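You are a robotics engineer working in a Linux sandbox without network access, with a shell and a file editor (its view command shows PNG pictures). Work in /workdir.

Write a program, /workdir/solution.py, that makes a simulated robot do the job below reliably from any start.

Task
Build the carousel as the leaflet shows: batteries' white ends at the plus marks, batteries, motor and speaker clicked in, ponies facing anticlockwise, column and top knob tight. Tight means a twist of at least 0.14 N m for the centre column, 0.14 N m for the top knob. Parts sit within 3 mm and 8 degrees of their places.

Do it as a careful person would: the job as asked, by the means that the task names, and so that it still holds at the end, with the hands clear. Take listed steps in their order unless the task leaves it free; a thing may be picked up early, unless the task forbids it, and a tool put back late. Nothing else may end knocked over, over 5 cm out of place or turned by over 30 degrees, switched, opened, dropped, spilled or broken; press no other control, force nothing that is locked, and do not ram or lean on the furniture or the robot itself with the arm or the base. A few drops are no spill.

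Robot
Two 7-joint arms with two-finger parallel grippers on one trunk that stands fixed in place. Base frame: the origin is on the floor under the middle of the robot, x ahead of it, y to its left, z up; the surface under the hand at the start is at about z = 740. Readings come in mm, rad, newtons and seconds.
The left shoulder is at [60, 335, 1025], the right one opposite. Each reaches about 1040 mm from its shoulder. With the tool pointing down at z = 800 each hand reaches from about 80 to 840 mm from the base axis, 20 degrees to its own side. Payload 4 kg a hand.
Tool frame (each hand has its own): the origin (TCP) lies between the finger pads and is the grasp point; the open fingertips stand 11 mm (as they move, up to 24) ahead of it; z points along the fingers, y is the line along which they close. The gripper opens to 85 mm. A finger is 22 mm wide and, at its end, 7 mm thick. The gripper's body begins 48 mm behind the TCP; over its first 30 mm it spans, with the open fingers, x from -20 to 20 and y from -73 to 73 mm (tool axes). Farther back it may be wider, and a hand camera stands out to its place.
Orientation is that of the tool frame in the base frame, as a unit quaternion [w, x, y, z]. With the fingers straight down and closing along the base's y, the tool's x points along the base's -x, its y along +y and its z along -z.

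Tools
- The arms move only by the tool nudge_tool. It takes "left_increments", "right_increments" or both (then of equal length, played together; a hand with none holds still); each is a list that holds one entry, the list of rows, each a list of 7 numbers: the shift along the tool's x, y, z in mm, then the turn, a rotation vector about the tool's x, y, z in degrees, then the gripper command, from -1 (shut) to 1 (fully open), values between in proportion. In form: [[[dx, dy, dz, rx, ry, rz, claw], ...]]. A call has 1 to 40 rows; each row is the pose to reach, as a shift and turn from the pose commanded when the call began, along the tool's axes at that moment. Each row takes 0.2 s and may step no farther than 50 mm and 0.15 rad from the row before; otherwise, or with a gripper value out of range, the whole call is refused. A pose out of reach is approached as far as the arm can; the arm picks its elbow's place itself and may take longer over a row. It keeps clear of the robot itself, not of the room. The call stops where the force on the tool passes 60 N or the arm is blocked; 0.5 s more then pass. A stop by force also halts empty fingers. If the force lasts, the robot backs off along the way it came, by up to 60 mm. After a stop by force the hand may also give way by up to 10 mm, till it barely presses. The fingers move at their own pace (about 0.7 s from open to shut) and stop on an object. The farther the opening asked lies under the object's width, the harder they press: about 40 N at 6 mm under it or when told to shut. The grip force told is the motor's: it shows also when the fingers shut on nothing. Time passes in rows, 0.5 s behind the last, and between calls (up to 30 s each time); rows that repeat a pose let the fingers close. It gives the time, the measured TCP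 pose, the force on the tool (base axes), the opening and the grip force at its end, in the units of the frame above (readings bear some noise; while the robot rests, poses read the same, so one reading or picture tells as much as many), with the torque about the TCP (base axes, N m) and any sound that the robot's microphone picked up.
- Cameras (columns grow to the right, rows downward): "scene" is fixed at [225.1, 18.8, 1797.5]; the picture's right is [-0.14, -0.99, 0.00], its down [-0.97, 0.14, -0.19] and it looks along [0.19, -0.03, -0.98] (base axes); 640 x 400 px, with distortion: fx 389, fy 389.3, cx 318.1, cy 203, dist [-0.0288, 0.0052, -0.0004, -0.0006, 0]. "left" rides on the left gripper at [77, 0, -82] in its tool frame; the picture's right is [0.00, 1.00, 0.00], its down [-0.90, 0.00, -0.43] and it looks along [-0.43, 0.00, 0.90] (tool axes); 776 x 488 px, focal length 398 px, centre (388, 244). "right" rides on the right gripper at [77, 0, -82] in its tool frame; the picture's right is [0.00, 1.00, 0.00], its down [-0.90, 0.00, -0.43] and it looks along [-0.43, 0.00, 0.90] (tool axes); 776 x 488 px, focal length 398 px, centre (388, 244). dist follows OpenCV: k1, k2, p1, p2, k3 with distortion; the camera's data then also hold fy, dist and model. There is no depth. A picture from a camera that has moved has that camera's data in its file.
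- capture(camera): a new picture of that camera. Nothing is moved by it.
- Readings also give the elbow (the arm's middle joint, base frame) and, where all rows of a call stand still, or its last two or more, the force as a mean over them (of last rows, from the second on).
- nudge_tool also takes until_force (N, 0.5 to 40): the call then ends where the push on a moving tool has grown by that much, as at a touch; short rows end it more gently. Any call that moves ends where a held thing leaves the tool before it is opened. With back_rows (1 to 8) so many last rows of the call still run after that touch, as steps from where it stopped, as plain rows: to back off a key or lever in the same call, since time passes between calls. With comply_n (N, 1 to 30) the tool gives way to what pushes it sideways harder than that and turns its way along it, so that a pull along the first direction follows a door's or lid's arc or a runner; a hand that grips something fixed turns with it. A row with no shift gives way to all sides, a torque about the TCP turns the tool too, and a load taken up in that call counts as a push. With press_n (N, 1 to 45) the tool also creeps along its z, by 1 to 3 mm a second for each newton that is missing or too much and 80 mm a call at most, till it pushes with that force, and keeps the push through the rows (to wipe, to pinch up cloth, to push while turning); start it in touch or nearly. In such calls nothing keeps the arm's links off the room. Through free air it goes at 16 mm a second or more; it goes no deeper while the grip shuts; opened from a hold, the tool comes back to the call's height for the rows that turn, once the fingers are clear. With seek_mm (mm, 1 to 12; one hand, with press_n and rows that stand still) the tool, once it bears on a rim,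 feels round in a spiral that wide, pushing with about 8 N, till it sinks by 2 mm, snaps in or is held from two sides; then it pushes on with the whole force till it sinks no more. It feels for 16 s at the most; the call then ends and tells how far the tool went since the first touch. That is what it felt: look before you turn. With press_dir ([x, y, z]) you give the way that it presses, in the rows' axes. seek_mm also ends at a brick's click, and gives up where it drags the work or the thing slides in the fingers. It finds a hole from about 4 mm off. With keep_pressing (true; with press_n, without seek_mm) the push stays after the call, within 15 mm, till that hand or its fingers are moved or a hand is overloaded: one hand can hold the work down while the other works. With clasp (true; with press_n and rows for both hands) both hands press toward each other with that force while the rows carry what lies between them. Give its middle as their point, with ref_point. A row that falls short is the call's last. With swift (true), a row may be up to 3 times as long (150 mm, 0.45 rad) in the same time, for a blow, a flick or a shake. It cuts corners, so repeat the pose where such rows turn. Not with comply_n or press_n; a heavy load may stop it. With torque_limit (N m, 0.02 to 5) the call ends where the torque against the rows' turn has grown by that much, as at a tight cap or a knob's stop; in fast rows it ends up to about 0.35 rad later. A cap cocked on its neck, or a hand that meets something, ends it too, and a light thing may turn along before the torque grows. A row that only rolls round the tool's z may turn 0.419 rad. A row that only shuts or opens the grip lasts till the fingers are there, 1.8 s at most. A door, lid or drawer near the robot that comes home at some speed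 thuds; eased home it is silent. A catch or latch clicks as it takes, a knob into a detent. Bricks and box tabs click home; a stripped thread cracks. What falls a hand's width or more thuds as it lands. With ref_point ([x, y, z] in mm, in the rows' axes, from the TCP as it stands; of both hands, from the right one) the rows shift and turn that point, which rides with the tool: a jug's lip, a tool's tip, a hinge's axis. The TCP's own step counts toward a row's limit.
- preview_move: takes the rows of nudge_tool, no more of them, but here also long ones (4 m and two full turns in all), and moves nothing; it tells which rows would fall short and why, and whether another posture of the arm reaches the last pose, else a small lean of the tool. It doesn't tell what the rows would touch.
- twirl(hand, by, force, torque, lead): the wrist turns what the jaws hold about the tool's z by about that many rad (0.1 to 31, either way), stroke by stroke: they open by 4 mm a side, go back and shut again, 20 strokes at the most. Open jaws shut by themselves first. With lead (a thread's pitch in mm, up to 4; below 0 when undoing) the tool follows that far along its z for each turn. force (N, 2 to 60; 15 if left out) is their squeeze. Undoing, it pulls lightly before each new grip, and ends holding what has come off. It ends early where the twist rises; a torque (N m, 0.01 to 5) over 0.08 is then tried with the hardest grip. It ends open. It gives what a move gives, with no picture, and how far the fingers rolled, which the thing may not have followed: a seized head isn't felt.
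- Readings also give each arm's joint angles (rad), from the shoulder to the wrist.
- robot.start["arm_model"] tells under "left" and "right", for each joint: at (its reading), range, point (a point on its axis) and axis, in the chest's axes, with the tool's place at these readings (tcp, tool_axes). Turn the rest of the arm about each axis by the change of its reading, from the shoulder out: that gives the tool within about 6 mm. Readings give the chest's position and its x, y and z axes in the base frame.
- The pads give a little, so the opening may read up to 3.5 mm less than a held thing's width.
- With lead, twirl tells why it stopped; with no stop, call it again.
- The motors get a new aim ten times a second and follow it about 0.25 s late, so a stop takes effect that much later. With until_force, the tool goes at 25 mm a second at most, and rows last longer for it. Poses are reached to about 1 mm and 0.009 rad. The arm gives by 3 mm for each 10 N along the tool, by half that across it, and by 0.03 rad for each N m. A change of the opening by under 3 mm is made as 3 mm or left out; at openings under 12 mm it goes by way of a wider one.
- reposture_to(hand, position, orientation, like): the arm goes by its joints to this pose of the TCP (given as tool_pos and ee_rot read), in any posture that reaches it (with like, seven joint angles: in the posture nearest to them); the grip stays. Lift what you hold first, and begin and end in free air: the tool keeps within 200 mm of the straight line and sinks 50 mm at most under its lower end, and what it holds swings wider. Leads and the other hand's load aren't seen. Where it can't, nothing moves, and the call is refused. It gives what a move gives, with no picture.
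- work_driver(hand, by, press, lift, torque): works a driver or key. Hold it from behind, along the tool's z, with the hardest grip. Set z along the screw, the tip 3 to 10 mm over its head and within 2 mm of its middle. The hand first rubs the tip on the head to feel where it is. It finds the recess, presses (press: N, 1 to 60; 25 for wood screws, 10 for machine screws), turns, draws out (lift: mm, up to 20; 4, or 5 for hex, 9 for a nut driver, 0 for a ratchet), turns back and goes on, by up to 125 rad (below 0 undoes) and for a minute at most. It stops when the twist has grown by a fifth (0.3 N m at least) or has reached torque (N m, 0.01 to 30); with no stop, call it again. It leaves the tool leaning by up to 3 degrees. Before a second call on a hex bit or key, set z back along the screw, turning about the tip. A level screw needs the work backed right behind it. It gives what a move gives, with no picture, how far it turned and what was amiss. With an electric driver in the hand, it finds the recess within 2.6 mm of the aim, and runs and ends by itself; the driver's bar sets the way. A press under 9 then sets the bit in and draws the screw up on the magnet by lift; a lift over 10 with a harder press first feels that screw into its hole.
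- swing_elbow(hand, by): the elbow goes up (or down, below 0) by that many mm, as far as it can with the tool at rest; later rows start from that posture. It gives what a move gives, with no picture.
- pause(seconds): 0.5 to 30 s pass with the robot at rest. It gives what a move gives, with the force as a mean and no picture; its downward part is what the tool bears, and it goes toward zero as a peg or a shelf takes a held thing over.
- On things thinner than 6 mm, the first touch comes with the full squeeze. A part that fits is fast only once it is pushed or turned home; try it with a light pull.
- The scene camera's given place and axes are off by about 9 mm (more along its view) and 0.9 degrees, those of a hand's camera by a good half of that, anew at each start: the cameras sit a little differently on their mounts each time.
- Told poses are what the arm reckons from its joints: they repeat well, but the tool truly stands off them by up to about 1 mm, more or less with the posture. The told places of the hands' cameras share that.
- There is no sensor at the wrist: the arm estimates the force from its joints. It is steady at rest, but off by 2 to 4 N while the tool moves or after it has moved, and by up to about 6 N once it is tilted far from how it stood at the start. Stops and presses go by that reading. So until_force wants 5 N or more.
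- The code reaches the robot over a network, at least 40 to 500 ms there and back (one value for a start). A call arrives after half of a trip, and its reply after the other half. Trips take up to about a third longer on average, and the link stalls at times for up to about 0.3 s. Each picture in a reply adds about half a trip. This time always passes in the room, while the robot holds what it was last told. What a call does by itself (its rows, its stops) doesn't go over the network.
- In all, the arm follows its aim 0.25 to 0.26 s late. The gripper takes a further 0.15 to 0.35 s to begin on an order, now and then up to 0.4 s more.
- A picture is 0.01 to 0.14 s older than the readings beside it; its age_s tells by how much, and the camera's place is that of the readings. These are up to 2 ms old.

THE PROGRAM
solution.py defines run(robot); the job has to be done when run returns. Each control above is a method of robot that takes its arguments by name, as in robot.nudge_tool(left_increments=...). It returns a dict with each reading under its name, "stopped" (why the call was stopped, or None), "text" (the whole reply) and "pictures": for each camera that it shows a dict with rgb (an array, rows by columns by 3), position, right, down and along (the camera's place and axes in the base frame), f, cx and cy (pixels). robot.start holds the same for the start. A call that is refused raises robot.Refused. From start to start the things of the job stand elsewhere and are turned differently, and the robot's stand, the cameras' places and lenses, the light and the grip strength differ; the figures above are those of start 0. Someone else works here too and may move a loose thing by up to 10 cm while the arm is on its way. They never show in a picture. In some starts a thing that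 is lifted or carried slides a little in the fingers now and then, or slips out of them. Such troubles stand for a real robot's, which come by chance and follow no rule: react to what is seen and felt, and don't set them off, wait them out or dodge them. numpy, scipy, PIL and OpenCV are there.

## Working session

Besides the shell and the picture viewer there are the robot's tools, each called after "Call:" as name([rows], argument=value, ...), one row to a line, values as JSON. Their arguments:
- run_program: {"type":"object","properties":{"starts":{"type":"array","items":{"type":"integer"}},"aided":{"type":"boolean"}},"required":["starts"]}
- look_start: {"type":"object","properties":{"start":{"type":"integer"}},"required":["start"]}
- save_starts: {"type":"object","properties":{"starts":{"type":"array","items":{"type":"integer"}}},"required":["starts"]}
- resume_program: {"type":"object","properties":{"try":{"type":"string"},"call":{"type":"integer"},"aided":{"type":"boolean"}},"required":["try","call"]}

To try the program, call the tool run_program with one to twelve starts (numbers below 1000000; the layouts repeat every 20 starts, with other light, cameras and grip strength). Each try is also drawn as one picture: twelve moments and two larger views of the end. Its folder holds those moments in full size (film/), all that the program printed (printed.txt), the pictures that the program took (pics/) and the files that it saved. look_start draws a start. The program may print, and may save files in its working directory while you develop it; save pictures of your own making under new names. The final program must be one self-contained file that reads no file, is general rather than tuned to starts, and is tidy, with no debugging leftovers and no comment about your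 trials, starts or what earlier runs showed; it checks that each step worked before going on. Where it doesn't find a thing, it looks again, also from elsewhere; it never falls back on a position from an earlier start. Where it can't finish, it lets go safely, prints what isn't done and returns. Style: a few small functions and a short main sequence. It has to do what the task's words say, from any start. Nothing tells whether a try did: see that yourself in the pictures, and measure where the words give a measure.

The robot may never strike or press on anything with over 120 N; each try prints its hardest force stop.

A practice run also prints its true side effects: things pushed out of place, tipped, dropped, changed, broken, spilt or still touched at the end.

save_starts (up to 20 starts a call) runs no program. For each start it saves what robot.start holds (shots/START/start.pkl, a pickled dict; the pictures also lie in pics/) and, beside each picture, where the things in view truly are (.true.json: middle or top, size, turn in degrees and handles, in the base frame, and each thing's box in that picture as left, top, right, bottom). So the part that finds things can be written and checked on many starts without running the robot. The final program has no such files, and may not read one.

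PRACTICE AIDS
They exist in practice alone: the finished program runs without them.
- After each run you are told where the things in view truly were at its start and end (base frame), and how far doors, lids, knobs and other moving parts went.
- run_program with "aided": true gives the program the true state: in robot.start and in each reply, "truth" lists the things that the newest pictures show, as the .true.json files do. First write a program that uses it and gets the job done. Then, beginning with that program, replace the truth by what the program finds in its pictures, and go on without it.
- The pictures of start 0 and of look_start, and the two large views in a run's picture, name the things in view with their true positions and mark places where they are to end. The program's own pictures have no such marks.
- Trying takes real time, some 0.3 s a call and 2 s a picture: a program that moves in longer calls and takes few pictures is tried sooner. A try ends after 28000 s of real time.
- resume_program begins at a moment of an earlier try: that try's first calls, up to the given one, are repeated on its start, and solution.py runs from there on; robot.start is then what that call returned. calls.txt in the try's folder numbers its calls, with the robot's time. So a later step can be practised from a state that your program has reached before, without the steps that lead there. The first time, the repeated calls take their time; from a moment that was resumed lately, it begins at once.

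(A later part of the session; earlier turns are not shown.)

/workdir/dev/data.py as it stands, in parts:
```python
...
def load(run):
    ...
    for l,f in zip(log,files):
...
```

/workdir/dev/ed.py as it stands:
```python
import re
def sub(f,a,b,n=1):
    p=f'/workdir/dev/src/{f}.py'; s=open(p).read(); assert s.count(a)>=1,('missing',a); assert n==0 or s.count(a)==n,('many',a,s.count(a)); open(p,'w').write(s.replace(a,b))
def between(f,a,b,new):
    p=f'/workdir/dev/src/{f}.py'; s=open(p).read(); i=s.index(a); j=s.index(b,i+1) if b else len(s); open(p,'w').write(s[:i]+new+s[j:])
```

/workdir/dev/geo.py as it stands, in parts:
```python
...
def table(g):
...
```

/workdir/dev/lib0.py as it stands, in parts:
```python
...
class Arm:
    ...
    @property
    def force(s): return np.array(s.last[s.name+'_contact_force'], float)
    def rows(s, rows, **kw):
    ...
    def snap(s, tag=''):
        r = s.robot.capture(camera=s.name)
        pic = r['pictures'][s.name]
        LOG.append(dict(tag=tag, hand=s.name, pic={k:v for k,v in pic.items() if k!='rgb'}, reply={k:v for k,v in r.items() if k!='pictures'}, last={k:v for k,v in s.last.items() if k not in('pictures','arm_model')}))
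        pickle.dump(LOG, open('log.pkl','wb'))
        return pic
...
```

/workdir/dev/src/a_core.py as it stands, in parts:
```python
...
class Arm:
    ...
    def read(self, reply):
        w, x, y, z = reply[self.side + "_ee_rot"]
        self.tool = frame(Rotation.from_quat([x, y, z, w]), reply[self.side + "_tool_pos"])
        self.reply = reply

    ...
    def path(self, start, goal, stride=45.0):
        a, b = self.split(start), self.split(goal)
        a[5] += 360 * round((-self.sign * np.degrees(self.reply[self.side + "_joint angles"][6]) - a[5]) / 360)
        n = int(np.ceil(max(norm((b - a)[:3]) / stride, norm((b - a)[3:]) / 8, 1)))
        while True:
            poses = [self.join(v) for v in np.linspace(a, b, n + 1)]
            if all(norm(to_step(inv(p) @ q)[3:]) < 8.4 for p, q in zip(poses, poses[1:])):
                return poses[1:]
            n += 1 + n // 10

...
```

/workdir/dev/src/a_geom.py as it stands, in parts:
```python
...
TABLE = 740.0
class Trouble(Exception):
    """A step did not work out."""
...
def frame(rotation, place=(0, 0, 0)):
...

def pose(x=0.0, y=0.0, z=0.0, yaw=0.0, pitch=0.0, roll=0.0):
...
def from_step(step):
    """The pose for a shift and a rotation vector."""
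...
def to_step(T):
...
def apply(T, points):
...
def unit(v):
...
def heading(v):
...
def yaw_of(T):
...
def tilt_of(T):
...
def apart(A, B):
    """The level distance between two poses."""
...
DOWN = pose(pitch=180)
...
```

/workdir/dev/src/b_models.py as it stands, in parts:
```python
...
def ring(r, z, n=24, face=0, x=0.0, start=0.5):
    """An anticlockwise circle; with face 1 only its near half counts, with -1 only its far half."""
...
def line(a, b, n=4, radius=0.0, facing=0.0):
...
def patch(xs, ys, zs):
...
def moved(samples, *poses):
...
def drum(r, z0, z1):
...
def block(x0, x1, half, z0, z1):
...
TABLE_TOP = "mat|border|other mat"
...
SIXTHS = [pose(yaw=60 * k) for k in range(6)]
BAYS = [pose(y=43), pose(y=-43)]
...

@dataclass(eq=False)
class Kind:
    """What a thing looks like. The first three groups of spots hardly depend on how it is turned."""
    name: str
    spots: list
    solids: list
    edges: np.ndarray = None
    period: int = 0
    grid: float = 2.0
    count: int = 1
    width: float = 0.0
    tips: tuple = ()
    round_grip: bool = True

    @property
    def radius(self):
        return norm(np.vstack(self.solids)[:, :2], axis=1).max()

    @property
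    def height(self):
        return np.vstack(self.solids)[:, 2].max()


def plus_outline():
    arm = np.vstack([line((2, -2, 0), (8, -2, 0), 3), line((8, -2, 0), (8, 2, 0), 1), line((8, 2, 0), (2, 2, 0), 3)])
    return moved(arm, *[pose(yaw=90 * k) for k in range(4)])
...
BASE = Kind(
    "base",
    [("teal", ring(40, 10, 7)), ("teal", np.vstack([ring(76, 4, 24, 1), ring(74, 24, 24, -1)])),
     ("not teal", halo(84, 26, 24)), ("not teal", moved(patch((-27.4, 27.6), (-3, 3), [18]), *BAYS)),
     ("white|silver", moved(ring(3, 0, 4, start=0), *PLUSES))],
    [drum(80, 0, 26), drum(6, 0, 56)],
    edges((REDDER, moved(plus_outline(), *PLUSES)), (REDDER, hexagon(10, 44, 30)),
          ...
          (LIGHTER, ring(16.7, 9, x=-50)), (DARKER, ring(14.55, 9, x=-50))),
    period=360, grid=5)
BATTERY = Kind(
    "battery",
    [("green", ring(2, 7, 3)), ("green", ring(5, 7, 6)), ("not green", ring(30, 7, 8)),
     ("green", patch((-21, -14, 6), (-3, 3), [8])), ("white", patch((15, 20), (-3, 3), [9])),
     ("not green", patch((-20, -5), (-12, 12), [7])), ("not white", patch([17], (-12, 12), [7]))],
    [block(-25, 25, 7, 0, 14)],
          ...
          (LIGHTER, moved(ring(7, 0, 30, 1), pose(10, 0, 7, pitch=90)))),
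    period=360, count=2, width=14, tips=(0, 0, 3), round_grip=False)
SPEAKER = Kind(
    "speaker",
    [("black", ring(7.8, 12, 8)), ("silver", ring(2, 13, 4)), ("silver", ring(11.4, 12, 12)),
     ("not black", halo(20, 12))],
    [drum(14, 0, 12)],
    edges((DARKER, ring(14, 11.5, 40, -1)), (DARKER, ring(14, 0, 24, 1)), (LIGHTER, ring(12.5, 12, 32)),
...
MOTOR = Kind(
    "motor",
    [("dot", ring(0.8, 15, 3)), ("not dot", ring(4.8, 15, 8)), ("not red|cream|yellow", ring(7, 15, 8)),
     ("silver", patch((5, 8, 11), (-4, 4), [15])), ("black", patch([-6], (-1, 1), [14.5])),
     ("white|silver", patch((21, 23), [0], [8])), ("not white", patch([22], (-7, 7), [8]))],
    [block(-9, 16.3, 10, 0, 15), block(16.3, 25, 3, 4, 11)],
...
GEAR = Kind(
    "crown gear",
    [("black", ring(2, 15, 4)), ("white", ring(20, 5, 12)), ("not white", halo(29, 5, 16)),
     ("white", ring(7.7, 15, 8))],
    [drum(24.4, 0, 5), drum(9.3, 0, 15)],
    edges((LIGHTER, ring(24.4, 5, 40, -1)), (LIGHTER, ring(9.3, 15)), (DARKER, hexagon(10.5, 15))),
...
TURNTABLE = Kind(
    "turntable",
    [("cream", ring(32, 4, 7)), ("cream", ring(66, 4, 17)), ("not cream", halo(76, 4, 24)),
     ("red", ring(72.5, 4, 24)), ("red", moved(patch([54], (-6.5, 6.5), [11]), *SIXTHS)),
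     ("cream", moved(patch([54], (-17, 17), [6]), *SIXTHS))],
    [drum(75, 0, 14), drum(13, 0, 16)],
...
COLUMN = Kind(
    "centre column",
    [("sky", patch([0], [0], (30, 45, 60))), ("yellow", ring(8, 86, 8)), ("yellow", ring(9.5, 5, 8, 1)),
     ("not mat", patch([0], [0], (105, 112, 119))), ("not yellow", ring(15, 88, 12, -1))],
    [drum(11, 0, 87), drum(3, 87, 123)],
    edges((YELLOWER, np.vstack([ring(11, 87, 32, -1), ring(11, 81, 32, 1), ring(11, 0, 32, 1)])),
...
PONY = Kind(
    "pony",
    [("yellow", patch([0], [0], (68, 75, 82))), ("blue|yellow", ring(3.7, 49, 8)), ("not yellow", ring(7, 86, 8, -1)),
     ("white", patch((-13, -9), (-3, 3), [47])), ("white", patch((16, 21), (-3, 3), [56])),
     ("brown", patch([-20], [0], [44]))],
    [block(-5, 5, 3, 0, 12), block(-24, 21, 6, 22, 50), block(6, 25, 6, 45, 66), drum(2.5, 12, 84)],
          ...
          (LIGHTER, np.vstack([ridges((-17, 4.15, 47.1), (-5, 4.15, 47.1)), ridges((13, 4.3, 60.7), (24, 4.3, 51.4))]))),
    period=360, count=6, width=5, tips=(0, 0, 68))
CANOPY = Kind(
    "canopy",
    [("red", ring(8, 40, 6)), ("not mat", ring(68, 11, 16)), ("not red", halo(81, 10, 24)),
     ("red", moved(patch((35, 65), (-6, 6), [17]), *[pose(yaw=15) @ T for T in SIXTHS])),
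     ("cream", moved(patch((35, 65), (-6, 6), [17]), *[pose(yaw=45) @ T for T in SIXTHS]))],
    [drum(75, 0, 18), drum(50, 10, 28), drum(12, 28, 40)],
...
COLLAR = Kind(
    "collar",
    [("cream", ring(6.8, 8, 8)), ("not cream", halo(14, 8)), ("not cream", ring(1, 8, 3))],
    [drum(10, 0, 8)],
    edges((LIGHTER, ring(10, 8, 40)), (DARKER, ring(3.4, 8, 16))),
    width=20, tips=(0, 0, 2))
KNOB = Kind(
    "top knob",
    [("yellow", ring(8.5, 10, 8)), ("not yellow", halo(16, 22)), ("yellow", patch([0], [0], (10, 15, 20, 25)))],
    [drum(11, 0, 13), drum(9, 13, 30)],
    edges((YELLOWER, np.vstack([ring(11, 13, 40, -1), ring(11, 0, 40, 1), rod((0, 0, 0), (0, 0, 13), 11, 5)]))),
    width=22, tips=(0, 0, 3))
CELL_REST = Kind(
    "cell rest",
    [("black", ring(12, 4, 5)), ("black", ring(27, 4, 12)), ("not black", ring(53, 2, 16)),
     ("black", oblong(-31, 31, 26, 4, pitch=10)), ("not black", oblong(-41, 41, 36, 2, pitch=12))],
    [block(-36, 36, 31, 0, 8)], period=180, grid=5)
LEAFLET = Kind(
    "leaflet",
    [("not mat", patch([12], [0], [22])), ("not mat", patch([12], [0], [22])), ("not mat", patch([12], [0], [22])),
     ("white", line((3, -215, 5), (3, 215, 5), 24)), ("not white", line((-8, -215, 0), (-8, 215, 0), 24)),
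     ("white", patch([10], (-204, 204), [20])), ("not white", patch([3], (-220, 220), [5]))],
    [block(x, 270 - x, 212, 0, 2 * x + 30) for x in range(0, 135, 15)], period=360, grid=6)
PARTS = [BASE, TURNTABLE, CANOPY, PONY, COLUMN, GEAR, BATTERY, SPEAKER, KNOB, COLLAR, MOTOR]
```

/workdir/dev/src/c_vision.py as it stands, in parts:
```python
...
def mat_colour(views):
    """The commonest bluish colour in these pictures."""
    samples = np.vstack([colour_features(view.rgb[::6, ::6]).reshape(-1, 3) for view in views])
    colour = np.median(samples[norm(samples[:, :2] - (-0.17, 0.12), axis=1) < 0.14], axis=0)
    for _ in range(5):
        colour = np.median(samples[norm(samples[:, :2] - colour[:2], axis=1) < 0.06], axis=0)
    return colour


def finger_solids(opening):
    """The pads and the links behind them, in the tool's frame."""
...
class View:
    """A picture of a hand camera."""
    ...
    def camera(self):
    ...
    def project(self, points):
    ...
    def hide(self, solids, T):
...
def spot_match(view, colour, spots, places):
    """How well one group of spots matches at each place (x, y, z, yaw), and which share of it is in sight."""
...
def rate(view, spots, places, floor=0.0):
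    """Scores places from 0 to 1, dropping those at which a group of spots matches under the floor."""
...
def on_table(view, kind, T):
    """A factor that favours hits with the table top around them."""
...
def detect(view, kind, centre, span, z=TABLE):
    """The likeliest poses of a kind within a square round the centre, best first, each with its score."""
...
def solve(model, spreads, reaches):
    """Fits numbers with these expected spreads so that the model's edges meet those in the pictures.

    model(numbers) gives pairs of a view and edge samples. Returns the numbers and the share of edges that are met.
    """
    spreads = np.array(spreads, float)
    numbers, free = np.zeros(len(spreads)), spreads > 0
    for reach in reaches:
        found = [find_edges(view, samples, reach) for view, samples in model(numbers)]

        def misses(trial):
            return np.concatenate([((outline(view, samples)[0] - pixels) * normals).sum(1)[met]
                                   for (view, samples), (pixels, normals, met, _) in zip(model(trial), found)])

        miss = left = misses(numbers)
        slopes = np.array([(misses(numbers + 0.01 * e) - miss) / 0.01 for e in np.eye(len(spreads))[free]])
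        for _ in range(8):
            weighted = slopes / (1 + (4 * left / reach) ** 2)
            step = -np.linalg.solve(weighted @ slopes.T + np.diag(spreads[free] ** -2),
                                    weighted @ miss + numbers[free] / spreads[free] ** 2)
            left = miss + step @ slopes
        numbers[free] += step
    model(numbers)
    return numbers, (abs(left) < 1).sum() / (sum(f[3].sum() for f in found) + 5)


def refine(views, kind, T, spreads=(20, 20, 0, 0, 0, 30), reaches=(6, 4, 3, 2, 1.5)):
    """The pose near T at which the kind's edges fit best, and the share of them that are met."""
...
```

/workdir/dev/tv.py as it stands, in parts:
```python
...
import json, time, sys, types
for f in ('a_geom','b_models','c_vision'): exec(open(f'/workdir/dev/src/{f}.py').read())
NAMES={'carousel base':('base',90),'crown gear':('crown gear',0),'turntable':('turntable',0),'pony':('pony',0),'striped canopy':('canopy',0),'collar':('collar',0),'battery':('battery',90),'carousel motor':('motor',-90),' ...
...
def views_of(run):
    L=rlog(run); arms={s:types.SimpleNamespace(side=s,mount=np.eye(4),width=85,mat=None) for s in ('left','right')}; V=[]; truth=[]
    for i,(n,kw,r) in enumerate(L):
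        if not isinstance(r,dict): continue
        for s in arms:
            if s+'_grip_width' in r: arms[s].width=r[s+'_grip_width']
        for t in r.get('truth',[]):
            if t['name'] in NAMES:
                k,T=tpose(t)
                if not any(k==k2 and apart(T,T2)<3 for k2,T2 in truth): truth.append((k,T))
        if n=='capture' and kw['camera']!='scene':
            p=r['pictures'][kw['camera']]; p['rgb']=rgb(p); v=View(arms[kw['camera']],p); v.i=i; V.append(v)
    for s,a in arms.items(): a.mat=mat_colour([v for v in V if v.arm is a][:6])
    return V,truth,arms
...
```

View /tmp/a.png

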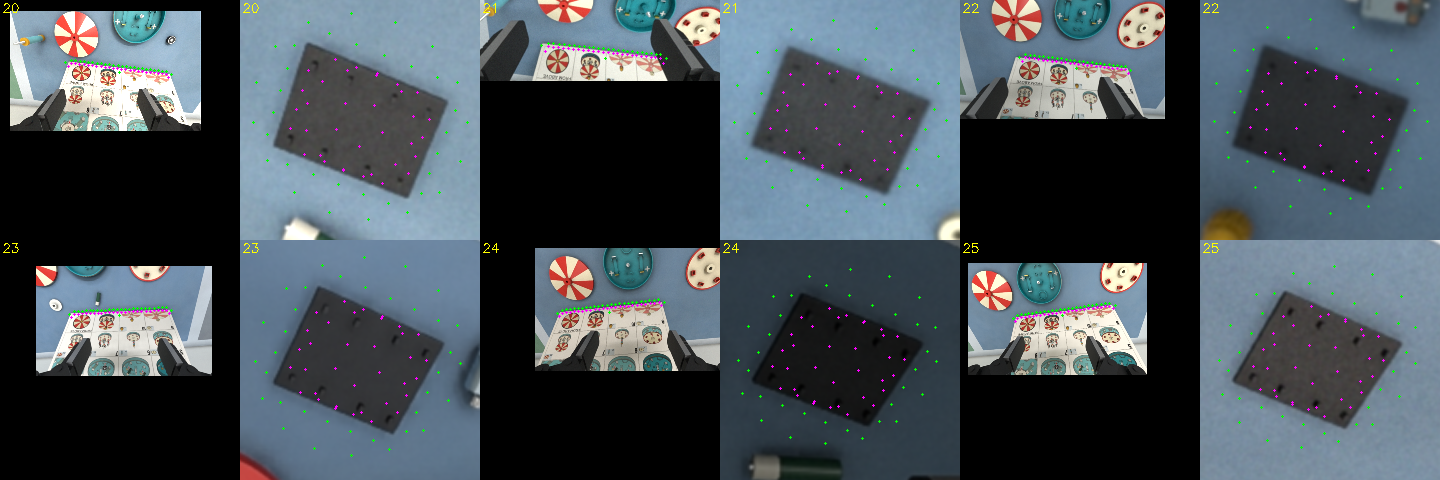

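```bash
cd /workdir/dev
python - <<'EOF'
from ed import *
between('b_models','    [("not mat", patch([12]','    [block(x, 270','''    [("white", patch([3], [0], [5])), ("mat", patch([-9], [0], [0])), ("not mat", patch((10, 20, 30), [0], [30])),
     ("white", line((3, -215, 5), (3, 215, 5), 24)), ("not white", line((-8, -215, 0), (-8, 215, 0), 24)),
     ("not mat", patch([10], (-200, 200), [20])), ("not white", patch([3], (-222, 222), [5]))],
''')
sub('b_models','[drum(80, 0, 26), drum(6, 0, 56)],','''[drum(80, 0, 4), drum(6, 0, 44), drum(3, 44, 56),
     *[apply(pose(yaw=a), block(77, 80, 11, 0, 26)) for a in range(0, 360, 15)]],''')
sub('b_models','round_grip: bool = True','grips: tuple = tuple(range(0, 360, 15))')
sub('b_models','round_grip=False','grips=(0, 180)',2)
sub('b_models','period=360, grid=5)','period=360, grid=5, width=10, tips=(0, 0, 31), grips=(30, 90, 150, 210, 270, 330))')
sub('b_models','tips=(0, 0, 68))','tips=(0, 0, 68), grips=(90, 270))')
sub('b_models','''("yellow", patch([0], [0], (10, 15, 20, 25)))],''','''("yellow", patch([0], [0], (22, 26))),
     *[("yellow", ring(1, z, 3)) for z in (9, 13, 17)]],''')
sub('b_models','''pose(yaw=15) @ T for T in SIXTHS])),
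     ("cream", moved(patch((35, 65), (-6, 6), [17]), *[pose(yaw=45)''','''pose(yaw=15) @ T for T in SIXTHS])),
     ("cream", moved(patch((35, 65), (-6, 6), [17]), *[pose(yaw=45)''')
s=open('src/b_models.py').read()
s+='''@dataclass(eq=False)
class Step:
    """A part's seat, told against the part in sight below it (the anchor), and how far above it the way is free."""
    kind: Kind
    anchor: Kind
    seat: np.ndarray
    entry: float
    fastening: str = ""


STEPS = [
    *[Step(BATTERY, BASE, bay @ pose(z=7.8), 15, "click") for bay in BAYS],
    Step(SPEAKER, BASE, pose(-50, 0, 4), 9, "click"),
    Step(MOTOR, BASE, pose(43.75, 0, 4, yaw=180), 12, "click"),
    Step(GEAR, BASE, pose(z=15.5, yaw=30), 45),
    Step(TURNTABLE, BASE, pose(z=30.3, yaw=30), 30),
    Step(COLUMN, TURNTABLE, pose(z=16), 14, "screw"),
    *[Step(PONY, TURNTABLE, socket @ pose(54, 0, 4, yaw=90), 14) for socket in SIXTHS],
    Step(CANOPY, TURNTABLE, pose(z=75), 50),
    Step(COLLAR, CANOPY, pose(z=40), 29),
    Step(KNOB, CANOPY, pose(z=48), 21, "screw"),
]


'''
open('src/b_models.py','w').write(s)
sub('c_vision','return numbers, (abs(left) < 1).sum() / (sum','return numbers, (1 / (1 + left ** 4)).sum() / (sum')
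EOF
cat > src/d_arm.py <<'EOF'
# ---------------------------------------------------------------- the arms

TIP = 24.2
WRIST = 310.0
REACH = 722.0
MAX_ROLL = 150.0


def hand_points(opening):
    """Points on the fingers, the gripper's body, its camera and the wrist, in the tool's frame."""
    body = [patch((-55, -38, 38, 64, 82, 100), (-21, 0, 21), [-83]), ring(40, -85, 12), ring(55, -170, 12)]
    return np.vstack(finger_solids(opening) + [np.vstack(body)[:, :3]])


class Arm:
    """One arm. Its aim is the pose last commanded, from which the rows of a move count."""

    def __init__(self, robot, side):
        self.robot, self.side = robot, side
        self.sign = 1 if side == "left" else -1
        self.shoulder = np.add(robot.start["chest position"], robot.start["arm_model"][side]["point"][1])
        self.mount, self.mat = np.eye(4), None
        self.load, self.hold = None, None
        self.reply, self.clicked = robot.start, False
        self.aim, self.opening = self.tool, 85.0

    def reading(self, name):
        return np.array(self.reply[f"{self.side}_{name}"], float)

    @property
    def tool(self):
        return frame(Rotation.from_quat(np.roll(self.reading("ee_rot"), -1)), self.reading("tool_pos"))

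    @property
    def width(self):
        return float(self.reading("grip_width"))

    def stretch(self, T):
        return norm(apply(T, (0, 0, -WRIST)) - self.shoulder)

    def within_reach(self, T, pivot=0.0):
        """The pose, leaned about a point on the tool's axis as far as is needed to reach it."""
        axis = unit(np.cross(T[:3, 3] - self.shoulder, (0, 0, 1))) @ T[:3, :3]
        for _ in range(80):
            if self.stretch(T) > REACH + 2:
                T = T @ from_step(np.r_[0, 0, pivot, axis / 2]) @ pose(z=-pivot)
        return T

    def split(self, T):
        """A pose as place, lean and roll; the roll is zero in the middle of the wrist's range."""
        turn = Rotation.from_matrix((T @ DOWN)[:3, :3])
        yaw = 2 * heading(turn.as_quat()[[3, 2]])
        lean = (turn * Rotation.from_euler("z", -yaw, degrees=True)).as_rotvec(degrees=True)
        return np.r_[T[:3, 3], lean[:2], (yaw - heading(T[:3, 3] - self.shoulder)) % 360 - 180]

    def join(self, v):
        return from_step(np.r_[v[:5], 0]) @ pose(yaw=v[5] + 180 + heading(v[:3] - self.shoulder)) @ DOWN

    def path(self, start, goal, stride=40.0):
        """Poses from start to goal, a row apart, that keep the wrist within its range."""
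        a, b = self.split(start), self.split(goal)
        a[5] += 360 * round((-self.sign * np.degrees(self.reading("joint angles")[6]) - a[5]) / 360) * (abs(a[5]) > MAX_ROLL)
        count = int(max(norm((b - a)[:3]) / stride, norm((b - a)[3:]) / 8)) + 1
        while True:
            poses = [self.join(v) for v in np.linspace(a, b, count + 1)]
            poses = [start] + [self.within_reach(T) for T in poses[1:-1]] + [goal]
            if all(norm(to_step(inv(p) @ q)[3:]) < 8.4 for p, q in zip(poses, poses[1:])):
                return poses[1:]
            if count > 300:
                raise Trouble("a pose is out of reach")
            count += 1 + count // 8

    def follow(self, poses, **options):
        """Plays the poses as rows. Tells whether a wanted force or torque stop came."""
        for k in range(0, len(poses), 40):
            part = poses[k:k + 40]
            rows = [[*to_step(inv(self.aim) @ T).tolist(), self.opening / 42.5 - 1] for T in part]
            self.reply = self.robot.nudge_tool(**{f"{self.side}_increments": [rows]}, **options)
            self.clicked |= "snap" in self.reply["text"]
            stop = self.reply["stopped"]
            self.track(part[-1])
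            if self.load and self.width < 0.4 * self.load.kind.width:
                name, self.load = self.load.kind.name, None
                raise Trouble(f"the {name} slipped out of the fingers")
            if stop and not options:
                raise Trouble(f"the arm was stopped: {stop}")
            if stop:
                return True
            if not options and norm(to_step(inv(part[-1]) @ self.tool)) > 10:
                raise Trouble("the arm fell short of its goal")
        return False

    def track(self, goal):
        """Reckons the aim from the last goal and the noisy reading of the pose."""
        miss = to_step(inv(goal) @ self.tool)
        shift, turn = goal[:3, :3] @ miss[:3], miss[3:]
        shift *= np.where(abs(shift) > 1.5, 1, 0.4)
        turn *= np.where(abs(turn) > 1.5, 1, 0.4)
        self.aim = pose(*shift) @ goal @ from_step(np.r_[0, 0, 0, turn])

    def slide(self, goal, stride=20.0, settle=0, **options):
        return self.follow(self.path(self.aim, goal, stride) + [goal] * settle, **options)

    def rise(self, by):
        self.slide(self.within_reach(pose(z=by) @ self.aim))

    def sink(self, by, force, stride=2.0):
        """Goes down till the push has grown by the force. Tells whether it touched."""
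        return self.slide(pose(z=-by) @ self.aim, stride, until_force=force)

    def set_fingers(self, opening):
        self.opening = float(opening)
        self.follow([self.aim])

    def look(self):
        return View(self, self.robot.capture(camera=self.side)["pictures"][self.side])


EOF
cat > src/e_bench.py <<'EOF'
# ---------------------------------------------------------------- the bench

MAP_CORNER, MAP_CELL, MAP_SHAPE = np.array([0.0, -1000.0]), 2.0, (1000, 700)
SURVEY = [(400, 400, 0), (560, 420, 25), (640, 170, 25), (480, 140, 20), (400, 130, 0)]
WIDER_SURVEY = [(380, 560, 0), (520, 600, 20), (720, 400, 25), (560, 280, 10), (560, 0, 10), (330, 270, 0)]


@dataclass(eq=False)
class Thing:
    kind: Kind
    pose: np.ndarray
    built: bool = False


class Bench:
    """The two arms and what is known to be on the table."""

    def __init__(self, robot):
        self.arms = [Arm(robot, "left"), Arm(robot, "right")]
        self.things, self.views = [], []

    def loose(self, kind):
        return [thing for thing in self.things if thing.kind is kind and not thing.built]

    def built(self, kind):
        for thing in self.things:
            if thing.kind is kind and thing.built:
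                return thing
        raise Trouble(f"the {kind.name} was not found")

    def update(self, thing, T):
        """Notes a new pose. What is already built moves as one."""
        shift = T @ inv(thing.pose)
        for other in self.things:
            if other is thing or (other.built and thing.built):
                other.pose = shift @ other.pose

    def relief(self, margin, without=None):
        """A function that tells how high points are above the things below them, each grown by the margin."""
        heights = np.full(MAP_SHAPE, TABLE, np.float32)
        solids = [apply(thing.pose, s) for thing in self.things if thing is not without for s in thing.kind.solids]
        for solid in sorted(solids, key=lambda s: s[:, 2].max()):
            grown = (solid[:, None, :2] + ring(margin, 0, 8)[:, :2]).reshape(-1, 2)
            hull = cv2.convexHull(((grown - MAP_CORNER) / MAP_CELL).round().astype(np.int32))
            cv2.fillConvexPoly(heights, hull, float(solid[:, 2].max()))

        def gaps(points):
            cells = np.clip(((points[:, :2] - MAP_CORNER) / MAP_CELL).round(), 0, np.flip(MAP_SHAPE) - 1).astype(int)
            return points[:, 2] - heights[cells[:, 1], cells[:, 0]]

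        return gaps

    def travel(self, arm, goal, opening=None):
        """Takes the hand over everything in its way to the goal, with the other arm out of the way."""
        for other in self.arms:
            if other is not arm:
                self.park(other)
        self.cross(arm, goal, opening)

    def cross(self, arm, goal, opening=None):
        points = np.vstack([hand_points(arm.width), hand_points(opening or arm.width)])
        if arm.load:
            points = np.vstack([points, apply(arm.hold, np.vstack(arm.load.kind.solids))])
        gaps = self.relief(14, arm.load)
        height = max(T[2, 3] + 15 - gaps(apply(T, points)).min() for T in [arm.aim] + arm.path(arm.aim, goal, 10))
        over = [arm.within_reach(pose(z=max(0, height - T[2, 3])) @ T) for T in (arm.aim, goal)]
        if norm(over[0] - arm.aim) > 0.5:
            arm.slide(over[0], 30)
        arm.opening = arm.opening if opening is None else opening
        arm.follow(arm.path(arm.aim, over[1]) + [over[1]] + arm.path(over[1], goal, 30) + [goal])

    def park(self, arm):
        rest = arm.join(np.array([370, 560 * arm.sign, TABLE + 290, 0, 0, 0]))
        if norm(arm.aim - rest) > 20:
            self.cross(arm, rest)

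    def search(self, kind, views, z=TABLE):
        """Hits for a kind in these pictures, best first, each judged by all pictures that show its place."""
        hits = []
        for view in views:
            for score, T in detect(view, kind, view.camera[:2, 3], 420, z):
                if score > 0.45:
                    place = np.array([[*T[:3, 3], yaw_of(T)]])
                    others = [rate(v, kind.spots, place)[1][0] for v in views if v.clear[v.cells(v.project(T[:3, 3]))]]
                    hits.append(((0.6 * score + 0.4 * np.mean(others + [score])) * on_table(view, kind, T), T))
        return sorted(hits, key=lambda hit: -hit[0])

    def take_stock(self, kinds):
        """Finds the loose things of these kinds in the survey's pictures."""
        self.things = [thing for thing in self.things if thing.built or thing.kind not in kinds]
        for kind in kinds:
            wanted = kind.count - sum(thing.kind is kind for thing in self.things)
            hits = self.search(kind, self.views, TABLE + 5 * (kind is PONY)) if wanted else []
            if kind is not BASE:
                hits = [(score - max(0, apart(T, self.built(BASE).pose) - 450) / 600, T) for score, T in hits]
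            for score, T in sorted(hits, key=lambda hit: -hit[0]):
                taken = any(apart(T, t.pose) < max(kind.radius, t.kind.radius) for t in self.things if t.kind in PARTS)
                if wanted and score > 0.5 and not (taken and kind in PARTS):
                    self.things.append(Thing(kind, T, built=kind is BASE))
                    wanted -= 1

    def missing(self):
        return [kind for kind in PARTS if sum(thing.kind is kind for thing in self.things) < kind.count]

    def look_around(self, stations):
        for arm in self.arms:
            for x, y, lean in stations:
                place = np.array([x, y * arm.sign, TABLE + 285])
                self.travel(arm, arm.within_reach(arm.join(np.r_[place, 0, 0, 0]) @ pose(pitch=lean)), 85)
                self.views.append(arm.look())
            if arm.mat is None:
                arm.mat = mat_colour(self.views[-len(stations):])

    def find_carousel(self):
        """Finds what is already built by its topmost large part."""
        for thing in [t for kind in (CANOPY, TURNTABLE, BASE) for t in self.things if t.kind is kind and t.built][:1]:
            for _, T in self.search(thing.kind, self.views, thing.pose[2, 3])[:1]:
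                self.update(thing, nearest_turn(thing.kind, T, thing.pose))

    def survey(self):
        """Looks the table over, and from more places if something is missing."""
        self.views = []
        for stations in (SURVEY, WIDER_SURVEY):
            self.look_around(stations)
            self.find_carousel()
            self.take_stock(PARTS + [LEAFLET, CELL_REST])
            if not self.missing():
                return

    def calibrate(self, arm):
        """Works out how the hand's camera truly sits, from pictures of one large part from four sides."""
        large = [thing for thing in self.things if thing.kind in (TURNTABLE, CANOPY, BASE)]
        target = min(large, key=lambda thing: norm(thing.pose[:3, 3] - arm.shoulder))
        views = []
        for roll, height in ((-135, 150), (-45, 190), (45, 150), (135, 190)):
            over = arm.join(np.r_[apply(target.pose, (0, 0, height)), 0, 0, roll]) @ pose(x=-20)
            self.travel(arm, arm.within_reach(over, height), 85)
            views.append(arm.look())
        starts = [T for score, T in detect(views[-1], target.kind, target.pose[:2, 3], 130) if score > 0.5]
        if not starts:
            raise Trouble(f"the {target.kind.name} is not where it was")

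        def model(numbers):
            arm.mount = from_step(numbers[:6])
            target.pose = starts[0] @ pose(*numbers[6:8], yaw=numbers[8])
            return [(view, moved(target.kind.edges, target.pose)) for view in views]

        _, share = solve(model, (5, 5, 5, 1, 1, 1, 20, 20, 20), (24, 16, 10, 6, 3, 2, 1.5))
        note('calib', arm.side, target.kind.name, to_step(arm.mount), share)
        if share < 0.6:
            arm.mount = np.eye(4)
            raise Trouble("the camera could not be calibrated")

    def sight(self, view, thing, span=130):
        """Measures a thing in a close picture. Returns how far it is from where it was thought to be."""
        kind = thing.kind
        rivals = [other.pose for other in self.things if other.kind is kind and other is not thing]
        for reach in (12, span):
            for score, T in detect(view, kind, thing.pose[:2, 3], reach, thing.pose[2, 3]):
                if score > 0.35 and all(apart(T, rival) > 12 for rival in rivals):
                    turns = (0, 20, 40) if kind is GEAR else (0,)
                    T, share = max((refine([view], kind, T @ pose(yaw=a)) for a in turns), key=lambda fit: fit[1])
                    note('sight', kind.name, score, share, to_step(inv(thing.pose) @ nearest_turn(kind, T, thing.pose)), view=view, kind=kind, T=T)
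                    if share > 0.4:
                        distance = apart(T, thing.pose)
                        self.update(thing, nearest_turn(kind, T, thing.pose))
                        return distance
        raise Trouble(f"the {kind.name} is not where it was")


def nearest_turn(kind, T, like):
    """Of the poses that look the same as T, the one that is turned most like another."""
    turn = yaw_of(inv(T) @ like)
    return T @ pose(yaw=kind.period * round(turn / kind.period) if kind.period else turn)


EOF
cat > src/f_job.py <<'EOF'
# ---------------------------------------------------------------- choosing a grip

LEANS = [(0, 0), (4, 0), (-4, 0), (8, 0), (-8, 0), (14, 0), (-14, 0), (20, 0), (-20, 0)]
IMPOSSIBLE = 1000.0


@dataclass
class Plan:
    """An arm, its tool's pose in the part's frame, and the part's pose at the end."""
    cost: float
    arm: Arm
    grip: np.ndarray
    target: np.ndarray


def grip_pose(kind, turn, lean):
    pitch, roll = lean
    lift = 9 * abs(np.sin(np.radians(pitch)))
    return pose(*kind.tips) @ pose(z=lift, yaw=turn) @ DOWN @ pose(pitch=pitch, roll=roll) @ pose(z=-TIP)


def pose_cost(arm, T, rise, points, tight, roomy):
    """How awkward it is for the arm to come straight down to this pose."""
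    stretch = arm.stretch(pose(z=rise) @ T)
    bearing = heading(T[:3, 3] - arm.shoulder)
    roll = abs((yaw_of(T) - bearing + 180) % 360 - 180)
    if stretch > REACH or roll > MAX_ROLL - 3:
        return IMPOSSIBLE
    points = apply(T, points)
    return (max(0, stretch - 680) / 20 + (roll / 100) ** 4 + max(0, -arm.sign * bearing - 45) / 8
            + 30 * (tight(points) < 0).any() + 3 * (tight(points) < 0).sum() + 0.2 * (roomy(points) < 0).sum())


def plan_move(bench, thing, target, entry, free_turn=False, upright=False):
    """The best way for one arm to take the thing to the target."""
    kind = thing.kind
    reliefs = bench.relief(0.5, thing), bench.relief(10, thing)
    wide, narrow = hand_points(kind.width + 14), hand_points(kind.width + 5)
    spins = range(0, 360, 15 if free_turn or not kind.period else kind.period)
    best = Plan(np.inf, None, None, None)
    for arm, lean in product(bench.arms, LEANS[:1] if upright else LEANS):
        grips = {turn: grip_pose(kind, turn, lean) for turn in range(0, 360, 15)}
        putting = {turn: pose_cost(arm, target @ grip, entry, narrow, *reliefs) for turn, grip in grips.items()}
        for turn in kind.grips:
            spin = min(spins, key=lambda s: putting[(turn + s) % 360])
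            cost = pose_cost(arm, thing.pose @ grips[turn], 25, wide, *reliefs) + putting[(turn + spin) % 360] + norm(lean) / 2
            if cost < best.cost:
                best = Plan(cost, arm, grips[turn], target @ pose(yaw=spin))
    return best


def free_places(bench, thing, places, room=30):
    """Those of the places (x, y) where the bare mat has room for the thing."""
    reach = thing.kind.radius + room
    disc = np.vstack([ring(r, 0, 16) for r in np.linspace(5, reach, 5)])
    places = np.array([(x, y, TABLE, 0) for x, y in places])
    bare = np.max([np.prod(spot_match(view, TABLE_TOP, disc, places), axis=0) for view in bench.views], axis=0)
    gaps = bench.relief(8, thing)
    return [pose(*place) for place in places[bare > 0.85] if gaps(disc[:, :3] + place[:3]).min() > -1]


def plan_relay(bench, thing, step, seat):
    """A move to a free place on the mat, from which a second move gets the thing to its seat."""
    options = []
    for place in free_places(bench, thing, product(range(360, 640, 30), range(-330, 331, 30))):
        options.append((norm(place[:2, 3] - (480, 0)), place))
    plans = []
    for _, place in sorted(options, key=lambda option: option[0])[:6]:
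        for turn in range(0, step.kind.period or 1, 90):
            stop = place @ pose(yaw=yaw_of(thing.pose) + turn)
            first, start = plan_move(bench, thing, stop, 15), thing.pose
            thing.pose = stop
            second = plan_move(bench, thing, seat, step.entry, upright=step.fastening == "screw")
            thing.pose = start
            plans.append(replace(first, cost=first.cost + second.cost + 10))
    return min(plans, key=lambda plan: plan.cost, default=Plan(np.inf, None, None, None))


# ---------------------------------------------------------------- handling

def look_from(bench, arm, thing, tool):
    """Measures a thing from above, with the hand turned as in this pose."""
    kind = thing.kind
    height = max(85, 1.8 * kind.radius, kind.height + 55)
    for _ in range(3):
        over = tool.copy()
        over[:3, 3] = apply(thing.pose, (0, 0, height))
        over[2, 3] += max(0, 20 - bench.relief(10)(apply(over, hand_points(70))).min())
        bench.travel(arm, arm.within_reach(over, height / 2), 70)
        view = arm.look()
        if bench.sight(view, thing) < 15:
            return view
    raise Trouble(f"the {kind.name} does not stay put")


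def pick(bench, plan, thing):
    arm, kind, planned = plan.arm, thing.kind, thing.pose
    look_from(bench, arm, thing, thing.pose @ plan.grip)
    if apart(thing.pose, planned) > 10:
        raise Trouble(f"the {kind.name} was moved")
    goal = thing.pose @ plan.grip
    clearance = kind.height - kind.tips[2] + 6
    arm.opening = kind.width + 14
    arm.slide(arm.within_reach(pose(z=clearance) @ goal), 15, settle=3)
    if arm.slide(goal, 5, settle=2, until_force=9):
        raise Trouble(f"the fingers met something beside the {kind.name}")
    arm.set_fingers(0)
    if abs(arm.width - kind.width) > 3:
        raise Trouble(f"the fingers missed the {kind.name}")
    arm.load, arm.hold = thing, inv(plan.grip)
    note('gripped', kind.name, arm.width)
    debug_hold(arm)
    arm.slide(arm.within_reach(pose(z=22) @ arm.aim), 8)


def release(arm):
    """Lets go and draws the fingers up clear of the thing."""
    thing, arm.load = arm.load, None
    thing.pose = level(arm.aim @ arm.hold)
    arm.set_fingers(max(arm.width + 5, 13))
    arm.slide(arm.within_reach(pose(z=thing.kind.height - thing.kind.tips[2] + 8) @ arm.aim), 10)


def level(T):
    return pose(*T[:3, 3], yaw_of(T))


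def put_down(bench, arm, place):
    thing = arm.load
    bench.travel(arm, arm.within_reach(pose(z=15) @ place @ inv(arm.hold)))
    arm.sink(20, 6)
    release(arm)
    thing.pose[2, 3] = place[2, 3]


def check_hold(arm, view):
    """Measures how the part sits in the fingers."""
    kind = arm.load.kind

    def held(step):
        return pose(z=TIP - 5) @ from_step(step) @ pose(z=5 - TIP) @ arm.hold

    spreads = (3, 0.5, 0.15, 0.5, 1, 3 if kind.period else 0)
    step, share = solve(lambda s: [(view, moved(kind.edges, view.tool @ held(s)))], spreads, (8, 5, 3, 2))
    note('hold', kind.name, step, share, view=view, kind=kind, T=view.tool @ held(step))
    if share > 0.35:
        arm.hold = held(step)
    view.hide(kind.solids, view.tool @ arm.hold)


def line_up(bench, arm, step, seat):
    """Holds the part just above its seat, by a picture of both. Returns the tool's pose with the part seated."""
    anchor = bench.built(step.anchor)
    bench.travel(arm, arm.within_reach(pose(z=step.entry + 12) @ anchor.pose @ seat @ inv(arm.hold)))
    view = arm.look()
    check_hold(arm, view)
    if step.kind.radius < 40:
        T, share = refine([view], step.anchor, anchor.pose, (0.5, 0.5, 0, 0, 0, 0.5), (8, 5, 3, 2))
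        note('anchor', to_step(inv(anchor.pose) @ T), share, view=view, kind=step.anchor, T=T)
        if share < 0.35:
            raise Trouble(f"the {step.anchor.name} is not where it was")
        bench.update(anchor, T)
    return nearest_turn(step.kind, anchor.pose @ seat, arm.aim @ arm.hold) @ inv(arm.hold)


def insert(bench, arm, step, seat):
    """Lowers the part into its seat, trying a little to each side if it catches."""
    slack = {"click": 3.5, "screw": 6, "": 2}[step.fastening]
    for offset in [(0, 0), *ring(0.9, 0, 6)[:, :2]]:
        goal = pose(*offset) @ line_up(bench, arm, step, seat)
        arm.slide(pose(z=step.entry) @ goal, settle=3)
        touched = arm.sink(step.entry + 6, 6)
        note('insert', step.kind.name, offset, touched, arm.tool[:3, 3] - goal[:3, 3], arm.clicked, 'z', (arm.tool @ arm.hold)[2, 3] - TABLE)
        if not touched:
            raise Trouble(f"the {step.kind.name} met no seat")
        if arm.tool[2, 3] - goal[2, 3] < slack + 7 * (step.kind in (CANOPY, KNOB)):
            return
    raise Trouble(f"the {step.kind.name} did not go in")


def click_in(arm, seat):
    """Presses the part home, in the grip and, if that brings no click, with the closed fingertips."""
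    kind = arm.load.kind
    if not arm.clicked and kind is not MOTOR:
        arm.sink(14, 25, 1)
    release(arm)
    if not arm.clicked:
        arm.set_fingers(0)
        arm.sink(26, 25, 1)
        note('pushed', arm.clicked, apply(arm.tool, (0, 0, TIP))[2] - seat[2, 3] - kind.height)
        arm.rise(15)
    if not arm.clicked:
        raise Trouble(f"the {kind.name} did not click in")


def twist(arm):
    """The twist against the tool about the vertical, in N m, as the mean of several readings."""
    readings = []
    for _ in range(6):
        arm.follow([arm.aim])
        readings.append(arm.reading("moment")[2])
    return np.mean(readings)


def screw_down(arm):
    """Turns the part clockwise stroke by stroke till it is tight, pressing so that the base stays put."""
    thing = arm.load
    axis = level(arm.aim @ arm.hold)
    for _ in range(12):
        start = arm.aim
        sweep = arm.split(start)[5] + MAX_ROLL - 10
        poses = [axis @ pose(yaw=-a) @ inv(axis) @ start for a in np.arange(0, sweep, 8)]
        stopped = arm.follow(poses, press_n=10, torque_limit=0.28)
        note('stroke', stopped, sweep, arm.split(arm.tool), arm.reading('contact_force'), arm.reading('moment'), arm.reply['stopped'])
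        if stopped:
            m = twist(arm)
            note('twist', m, arm.reading('contact_force'))
            if abs(m) > 0.2:
                release(arm)
                return
        arm.load = None
        arm.set_fingers(thing.kind.width + 8)
        note('opened', arm.split(arm.tool))
        arm.slide(arm.join(np.r_[axis[:2, 3], start[2, 3] - sweep / 360, 0, 0, MAX_ROLL - 10]), settle=2)
        arm.set_fingers(0)
        arm.load = thing
    raise Trouble(f"the {thing.kind.name} did not get tight")


def confirm(bench, arm, step, seat, thing):
    """Checks in a picture that the part sits in its seat."""
    anchor = bench.built(step.anchor)
    thing.pose = anchor.pose @ seat
    if thing.kind.radius > 40:
        look_from(bench, arm, thing, arm.aim)
    else:
        view = look_from(bench, arm, anchor, arm.aim)
        thing.pose, share = refine([view], thing.kind, anchor.pose @ seat)
        note('confirm', to_step(inv(anchor.pose @ seat) @ thing.pose), share, view=view, kind=thing.kind, T=thing.pose)
    thing.built = True


def fit_part(bench, step):
    """Takes a loose part to its seat and fastens it there."""
    anchor = bench.built(step.anchor)
    for _ in range(3):
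        seat = anchor.pose @ step.seat
        options = [(plan_move(bench, thing, seat, step.entry, upright=step.fastening == "screw"), thing)
                   for thing in bench.loose(step.kind)]
        if not options:
            raise Trouble(f"no {step.kind.name} was found")
        plan, thing = min(options, key=lambda option: option[0].cost)
        note('plan', step.kind.name, plan.arm.side, plan.cost, plan.arm.split(thing.pose @ plan.grip).round(), plan.arm.split(plan.target @ plan.grip).round())
        relay = plan_relay(bench, thing, step, seat) if plan.cost > 20 else plan
        if min(relay.cost, plan.cost) >= IMPOSSIBLE:
            raise Trouble(f"the {step.kind.name} is out of reach")
        if relay.cost >= plan.cost:
            break
        note('relay', relay.arm.side, relay.cost, relay.target[:2, 3])
        pick(bench, relay, thing)
        put_down(bench, relay.arm, relay.target)
    arm, seat = plan.arm, inv(anchor.pose) @ plan.target
    if step.kind.radius > 40 or step is STEPS[0]:
        look_from(bench, arm, anchor, plan.target @ plan.grip)
    pick(bench, plan, thing)
    arm.clicked = False
    insert(bench, arm, step, seat)
    if step.kind is CANOPY:
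        seat[2, 3] = (arm.tool @ arm.hold)[2, 3] - anchor.pose[2, 3]
    if step.fastening == "click":
        click_in(arm, anchor.pose @ seat)
    elif step.fastening == "screw":
        screw_down(arm)
    else:
        release(arm)
    confirm(bench, arm, step, seat, thing)


def run(robot):
    bench = Bench(robot)
    bench.survey()
    for arm in bench.arms[::-1]:
        bench.calibrate(arm)
    bench.find_carousel()
    bench.take_stock(PARTS + [LEAFLET, CELL_REST])
    for thing in bench.things:
        note('found', thing.kind.name, thing.pose[:2, 3], yaw_of(thing.pose))
    for step in STEPS:
        fit_part(bench, step)
    for arm in bench.arms:
        bench.park(arm)
EOF
cat > src/z_shim.py <<'EOF'


# ---- practice shim ----
import pickle as _pickle, traceback as _tb
np.set_printoptions(precision=2, suppress=True, linewidth=200)
_N = [0]; _NOTES = []
def note(*a, view=None, kind=None, T=None):
    text = f'{_N[0]:4d} ' + ' '.join(f'{x:.2f}' if isinstance(x, (float, np.floating)) else str(x) for x in a)
    if not _NOTES: _NOTES.extend([open('notes.txt', 'w'), open('notes.pkl', 'wb')])
    _NOTES[0].write(text + '\n'); _NOTES[0].flush()
    if view is not None:
        _pickle.dump((text, view.n, view.arm.mount, view.arm.mat, view.arm.width, kind.name, T), _NOTES[1]); _NOTES[1].flush()
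_print = print
def print(*a):
    note('PRINT', *a); _print(_N[0], *a)
_vinit = View.__init__
def _vi(s, *a):
    _vinit(s, *a); s.n = _N[0]
View.__init__ = _vi
def debug_hold(arm):
    arm.look()
class _Log:
    def __init__(s, robot):
        s.r = robot; s.Refused = robot.Refused; s.start = robot.start; s.f = open('log.pkl', 'wb')
        s.put('start', {}, robot.start)
    def put(s, name, kw, r):
        if isinstance(r, dict):
            r = dict(r); r['pictures'] = {c: {k: v for k, v in p.items() if k != 'rgb'} for c, p in (r.get('pictures') or {}).items()}
            for l in r['text'].split('\n'):
                if l and not l.startswith(('t:', 'left_', 'right_', 'chest', 'taken')) and 'allow a turn' not in l and 'as much as was asked' not in l: note('   >', l[:230])
        _pickle.dump((name, kw, r), s.f); s.f.flush()
    def __getattr__(s, name):
        def call(**kw):
            _N[0] += 1
            try: r = getattr(s.r, name)(**kw)
            except s.Refused as e:
                s.put(name, kw, str(e)); raise
            s.put(name, kw, r); return r
        return call
_run = run
def run(robot):
    _run(_Log(robot))
EOF
cat > build.sh <<'EOF'
cd /workdir/dev/src; cat a_geom.py b_models.py c_vision.py d_arm.py e_bench.py f_job.py z_shim.py > /workdir/solution.py
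EOF
rm src/a_core.py; sh build.sh
cat > t_fake.py <<'EOF'
# kinematic stand-in for the robot: checks planning and motion code on the true layouts
from rl import *
import json, sys, types, time
os.makedirs('/tmp/fake',exist_ok=True); os.chdir('/tmp/fake')
exec(open('/workdir/solution.py').read())
NAMES={'carousel base':(BASE,90),'crown gear':(GEAR,0),'turntable':(TURNTABLE,0),'pony':(PONY,0),'striped canopy':(CANOPY,30),'collar':(COLLAR,0),'battery':(BATTERY,90),'carousel motor':(MOTOR,-90),'speaker':(SPEAKER,0),'centre column':(COLUMN,0),'top knob':(KNOB,0)}
def layout(s):
    out=[]
    for f in glob.glob(f'/workdir/shots/{s}/pics/*.true.json'):
        for t in json.load(open(f))['things']:
            if t['name'] in NAMES:
                k,o=NAMES[t['name']]; T=pose(*t['centre'][:2],t['foot_top_z'][0],t['yaw']+o)@pose(-6.45*(k is MOTOR))
                if not any(x.kind is k and apart(x.pose,T)<3 for x in out): out.append(Thing(k,T,k is BASE))
    return out
if __name__=='__main__':
  for s in range(20):
    r=types.SimpleNamespace(start=pickle.load(open(f'/workdir/shots/{s}/start.pkl','rb'))); b=Bench(r); b.things=layout(s); line_=[]
    for st in STEPS:
        seat=b.built(st.anchor).pose@st.seat
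        op=[(plan_move(b,t,seat,st.entry,upright=st.fastening=='screw'),t) for t in b.loose(st.kind)]
        if not op: line_.append('-'); continue
        p,t=min(op,key=lambda o:o[0].cost); line_.append(f"{st.kind.name.split()[-1][:3]}:{p.arm.side[0]}{p.cost:.0f}"+(f"/{180-tilt_of(p.grip):.0f}" if tilt_of(p.grip)<179 else '')); t.pose=p.target; t.built=True
    print(s,[int(norm((a.shoulder-b.built(BASE).pose[:3,3])[:2])) for a in b.arms],[int(a.split(a.aim)[5]) for a in b.arms],[int(-a.sign*np.degrees(a.reading('joint angles')[6])) for a in b.arms],*line_)
EOF
time python t_fake.py
```

```text
0 0 [631, 566] [-159, 179] [-144, 149] bat:l5/8 bat:r1000 spe:l0 mot:r1 gea:r0 tur:l0 col:r0 pon:l2 pon:l0 pon:l0 pon:r0 pon:r1 pon:r4 can:r0 col:r0 -
0 1 [648, 666] [-165, 154] [-157, 142] bat:r4/8 bat:r6/8 spe:l0 mot:l1 gea:l0 tur:l0 col:r0 pon:l3 pon:l0 pon:l0 pon:l0 pon:r1 pon:l5 can:r1 col:l1 -
0 2 [694, 610] [-148, 178] [-141, 149] bat:r4/8 bat:r7/8 spe:r0 mot:r0 gea:r0 tur:l1 col:r0 pon:r3 pon:r4 pon:l0 pon:l0 pon:l1 pon:r2 can:r0 col:r0 -
0 3 [518, 573] [-164, 163] [-152, 145] bat:l4/8 bat:r4/8 spe:l1 mot:l3 gea:r0 tur:l0 col:r0 pon:r2 pon:r4 pon:l2 pon:l0 pon:l0 pon:l0 can:r0 col:r0 -
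0 4 [556, 717] [162, 154] [141, 139] bat:l4/8 bat:l4/8 spe:l0 mot:l0 gea:r4/4 tur:l0 col:l1 pon:l0 pon:l2 pon:l4 pon:l3 pon:l0 pon:l0 can:l0 col:l0 -
0 5 [584, 691] [-169, 147] [-142, 140] bat:l7/8 bat:l8/8 spe:l0 mot:l0 gea:l0 tur:l0 col:r2 pon:l3 pon:l0 pon:l0 pon:l0 pon:l2 pon:l1000 can:l1 col:l0 -
0 6 [674, 745] [-167, 159] [-154, 143] bat:l4/8 bat:l10/14 spe:l3/4 mot:r4 gea:r6/8 tur:l0 col:r1000 pon:l0 pon:l3 pon:l1000 pon:l8/4 pon:l1 pon:l0 can:l5/8 col:r9/14 -
0 7 [551, 647] [-173, 137] [-151, 136] bat:l4/8 bat:l8/8 spe:l0 mot:l3 gea:r0 tur:l0 col:r0 pon:l0 pon:l2 pon:r5 pon:l3 pon:l0 pon:l0 can:r0 col:r1 -
0 8 [664, 677] [-163, 165] [-153, 139] bat:r3/4 bat:r7/8 spe:r0 mot:l1 gea:r1 tur:l0 col:r1 pon:l0 pon:l0 pon:r1 pon:r4 pon:l8/4 pon:l1 can:r2 col:r2 -
0 9 [610, 762] [171, 147] [156, 140] bat:l5/8 bat:r5/8 spe:l0 mot:r12/20 gea:l1 tur:l0 col:r1000 pon:l2 pon:l1000 pon:l3 pon:l0 pon:l0 pon:l0 can:l3/4 col:l1 -
0 10 [577, 764] [-177, 154] [167, 144] bat:l4/8 bat:r7/8 spe:l0 mot:l2 gea:l3 tur:l0 col:l1000 pon:l1 pon:l0 pon:l0 pon:l1 pon:l1000 pon:l4 can:l0 col:l4/4 -
0 11 [594, 535] [-157, -178] [-141, -152] bat:r2/4 bat:r2/4 spe:r0 mot:r1 gea:r0 tur:l0 col:r0 pon:l0 pon:l0 pon:r1 pon:r3 pon:l3 pon:l0 can:r0 col:r0 -
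0 12 [556, 582] [-159, 179] [-147, 149] bat:r4/8 bat:r4/8 spe:l0 mot:l0 gea:r0 tur:l0 col:r0 pon:r1 pon:r3 pon:l2 pon:l0 pon:l0 pon:l0 can:r0 col:r0 -
0 13 [515, 678] [-169, 144] [-159, 136] bat:l4/8 bat:l7/8 spe:l0 mot:l1 gea:l1 tur:l0 col:r1 pon:l1 pon:r5 pon:l4 pon:l0 pon:l0 pon:l0 can:l1 col:l1 -
0 14 [694, 745] [-169, 154] [-150, 141] bat:l5/8 bat:l40 spe:l0 mot:l4/4 gea:r6/8 tur:l2 col:r1000 pon:l0 pon:r7/8 pon:l11/8 pon:l9/8 pon:l1 pon:l0 can:r8/14 col:r8/14 -
0 15 [591, 618] [-163, 156] [-141, 144] bat:r5/8 bat:r6/8 spe:r0 mot:r0 gea:r0 tur:l0 col:r0 pon:r2 pon:r4 pon:l1 pon:l0 pon:l0 pon:l0 can:r0 col:r0 -
0 16 [580, 680] [-159, 162] [-146, 143] bat:r7/8 bat:r7/8 spe:l0 mot:l2 gea:r1 tur:l0 col:r1 pon:r4 pon:l4 pon:l1 pon:l0 pon:l0 pon:l1 can:r2 col:l1 -
0 17 [562, 641] [-169, 165] [-155, 144] bat:r5/8 bat:r7/8 spe:l0 mot:r0 gea:r0 tur:l0 col:r0 pon:l0 pon:l1 pon:r2 pon:l5 pon:l1 pon:l0 can:r0 col:r0 -
0 18 [662, 624] [-164, 169] [-150, 148] bat:l4/8 bat:r12/20 spe:r0 mot:r0 gea:r0 tur:l0 col:r0 pon:l0 pon:l0 pon:r1 pon:r3 pon:l3 pon:l0 can:r0 col:r0 -
0 19 [670, 638] [-160, 172] [-146, 133] bat:r5/8 bat:r6/8 spe:r0 mot:r0 gea:r1 tur:l0 col:r0 pon:r1 pon:r2 pon:r4 pon:l1 pon:l0 pon:l0 can:r0 col:r0 -
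real	0m38.325s
user	0m37.914s
sys	0m0.506s
```

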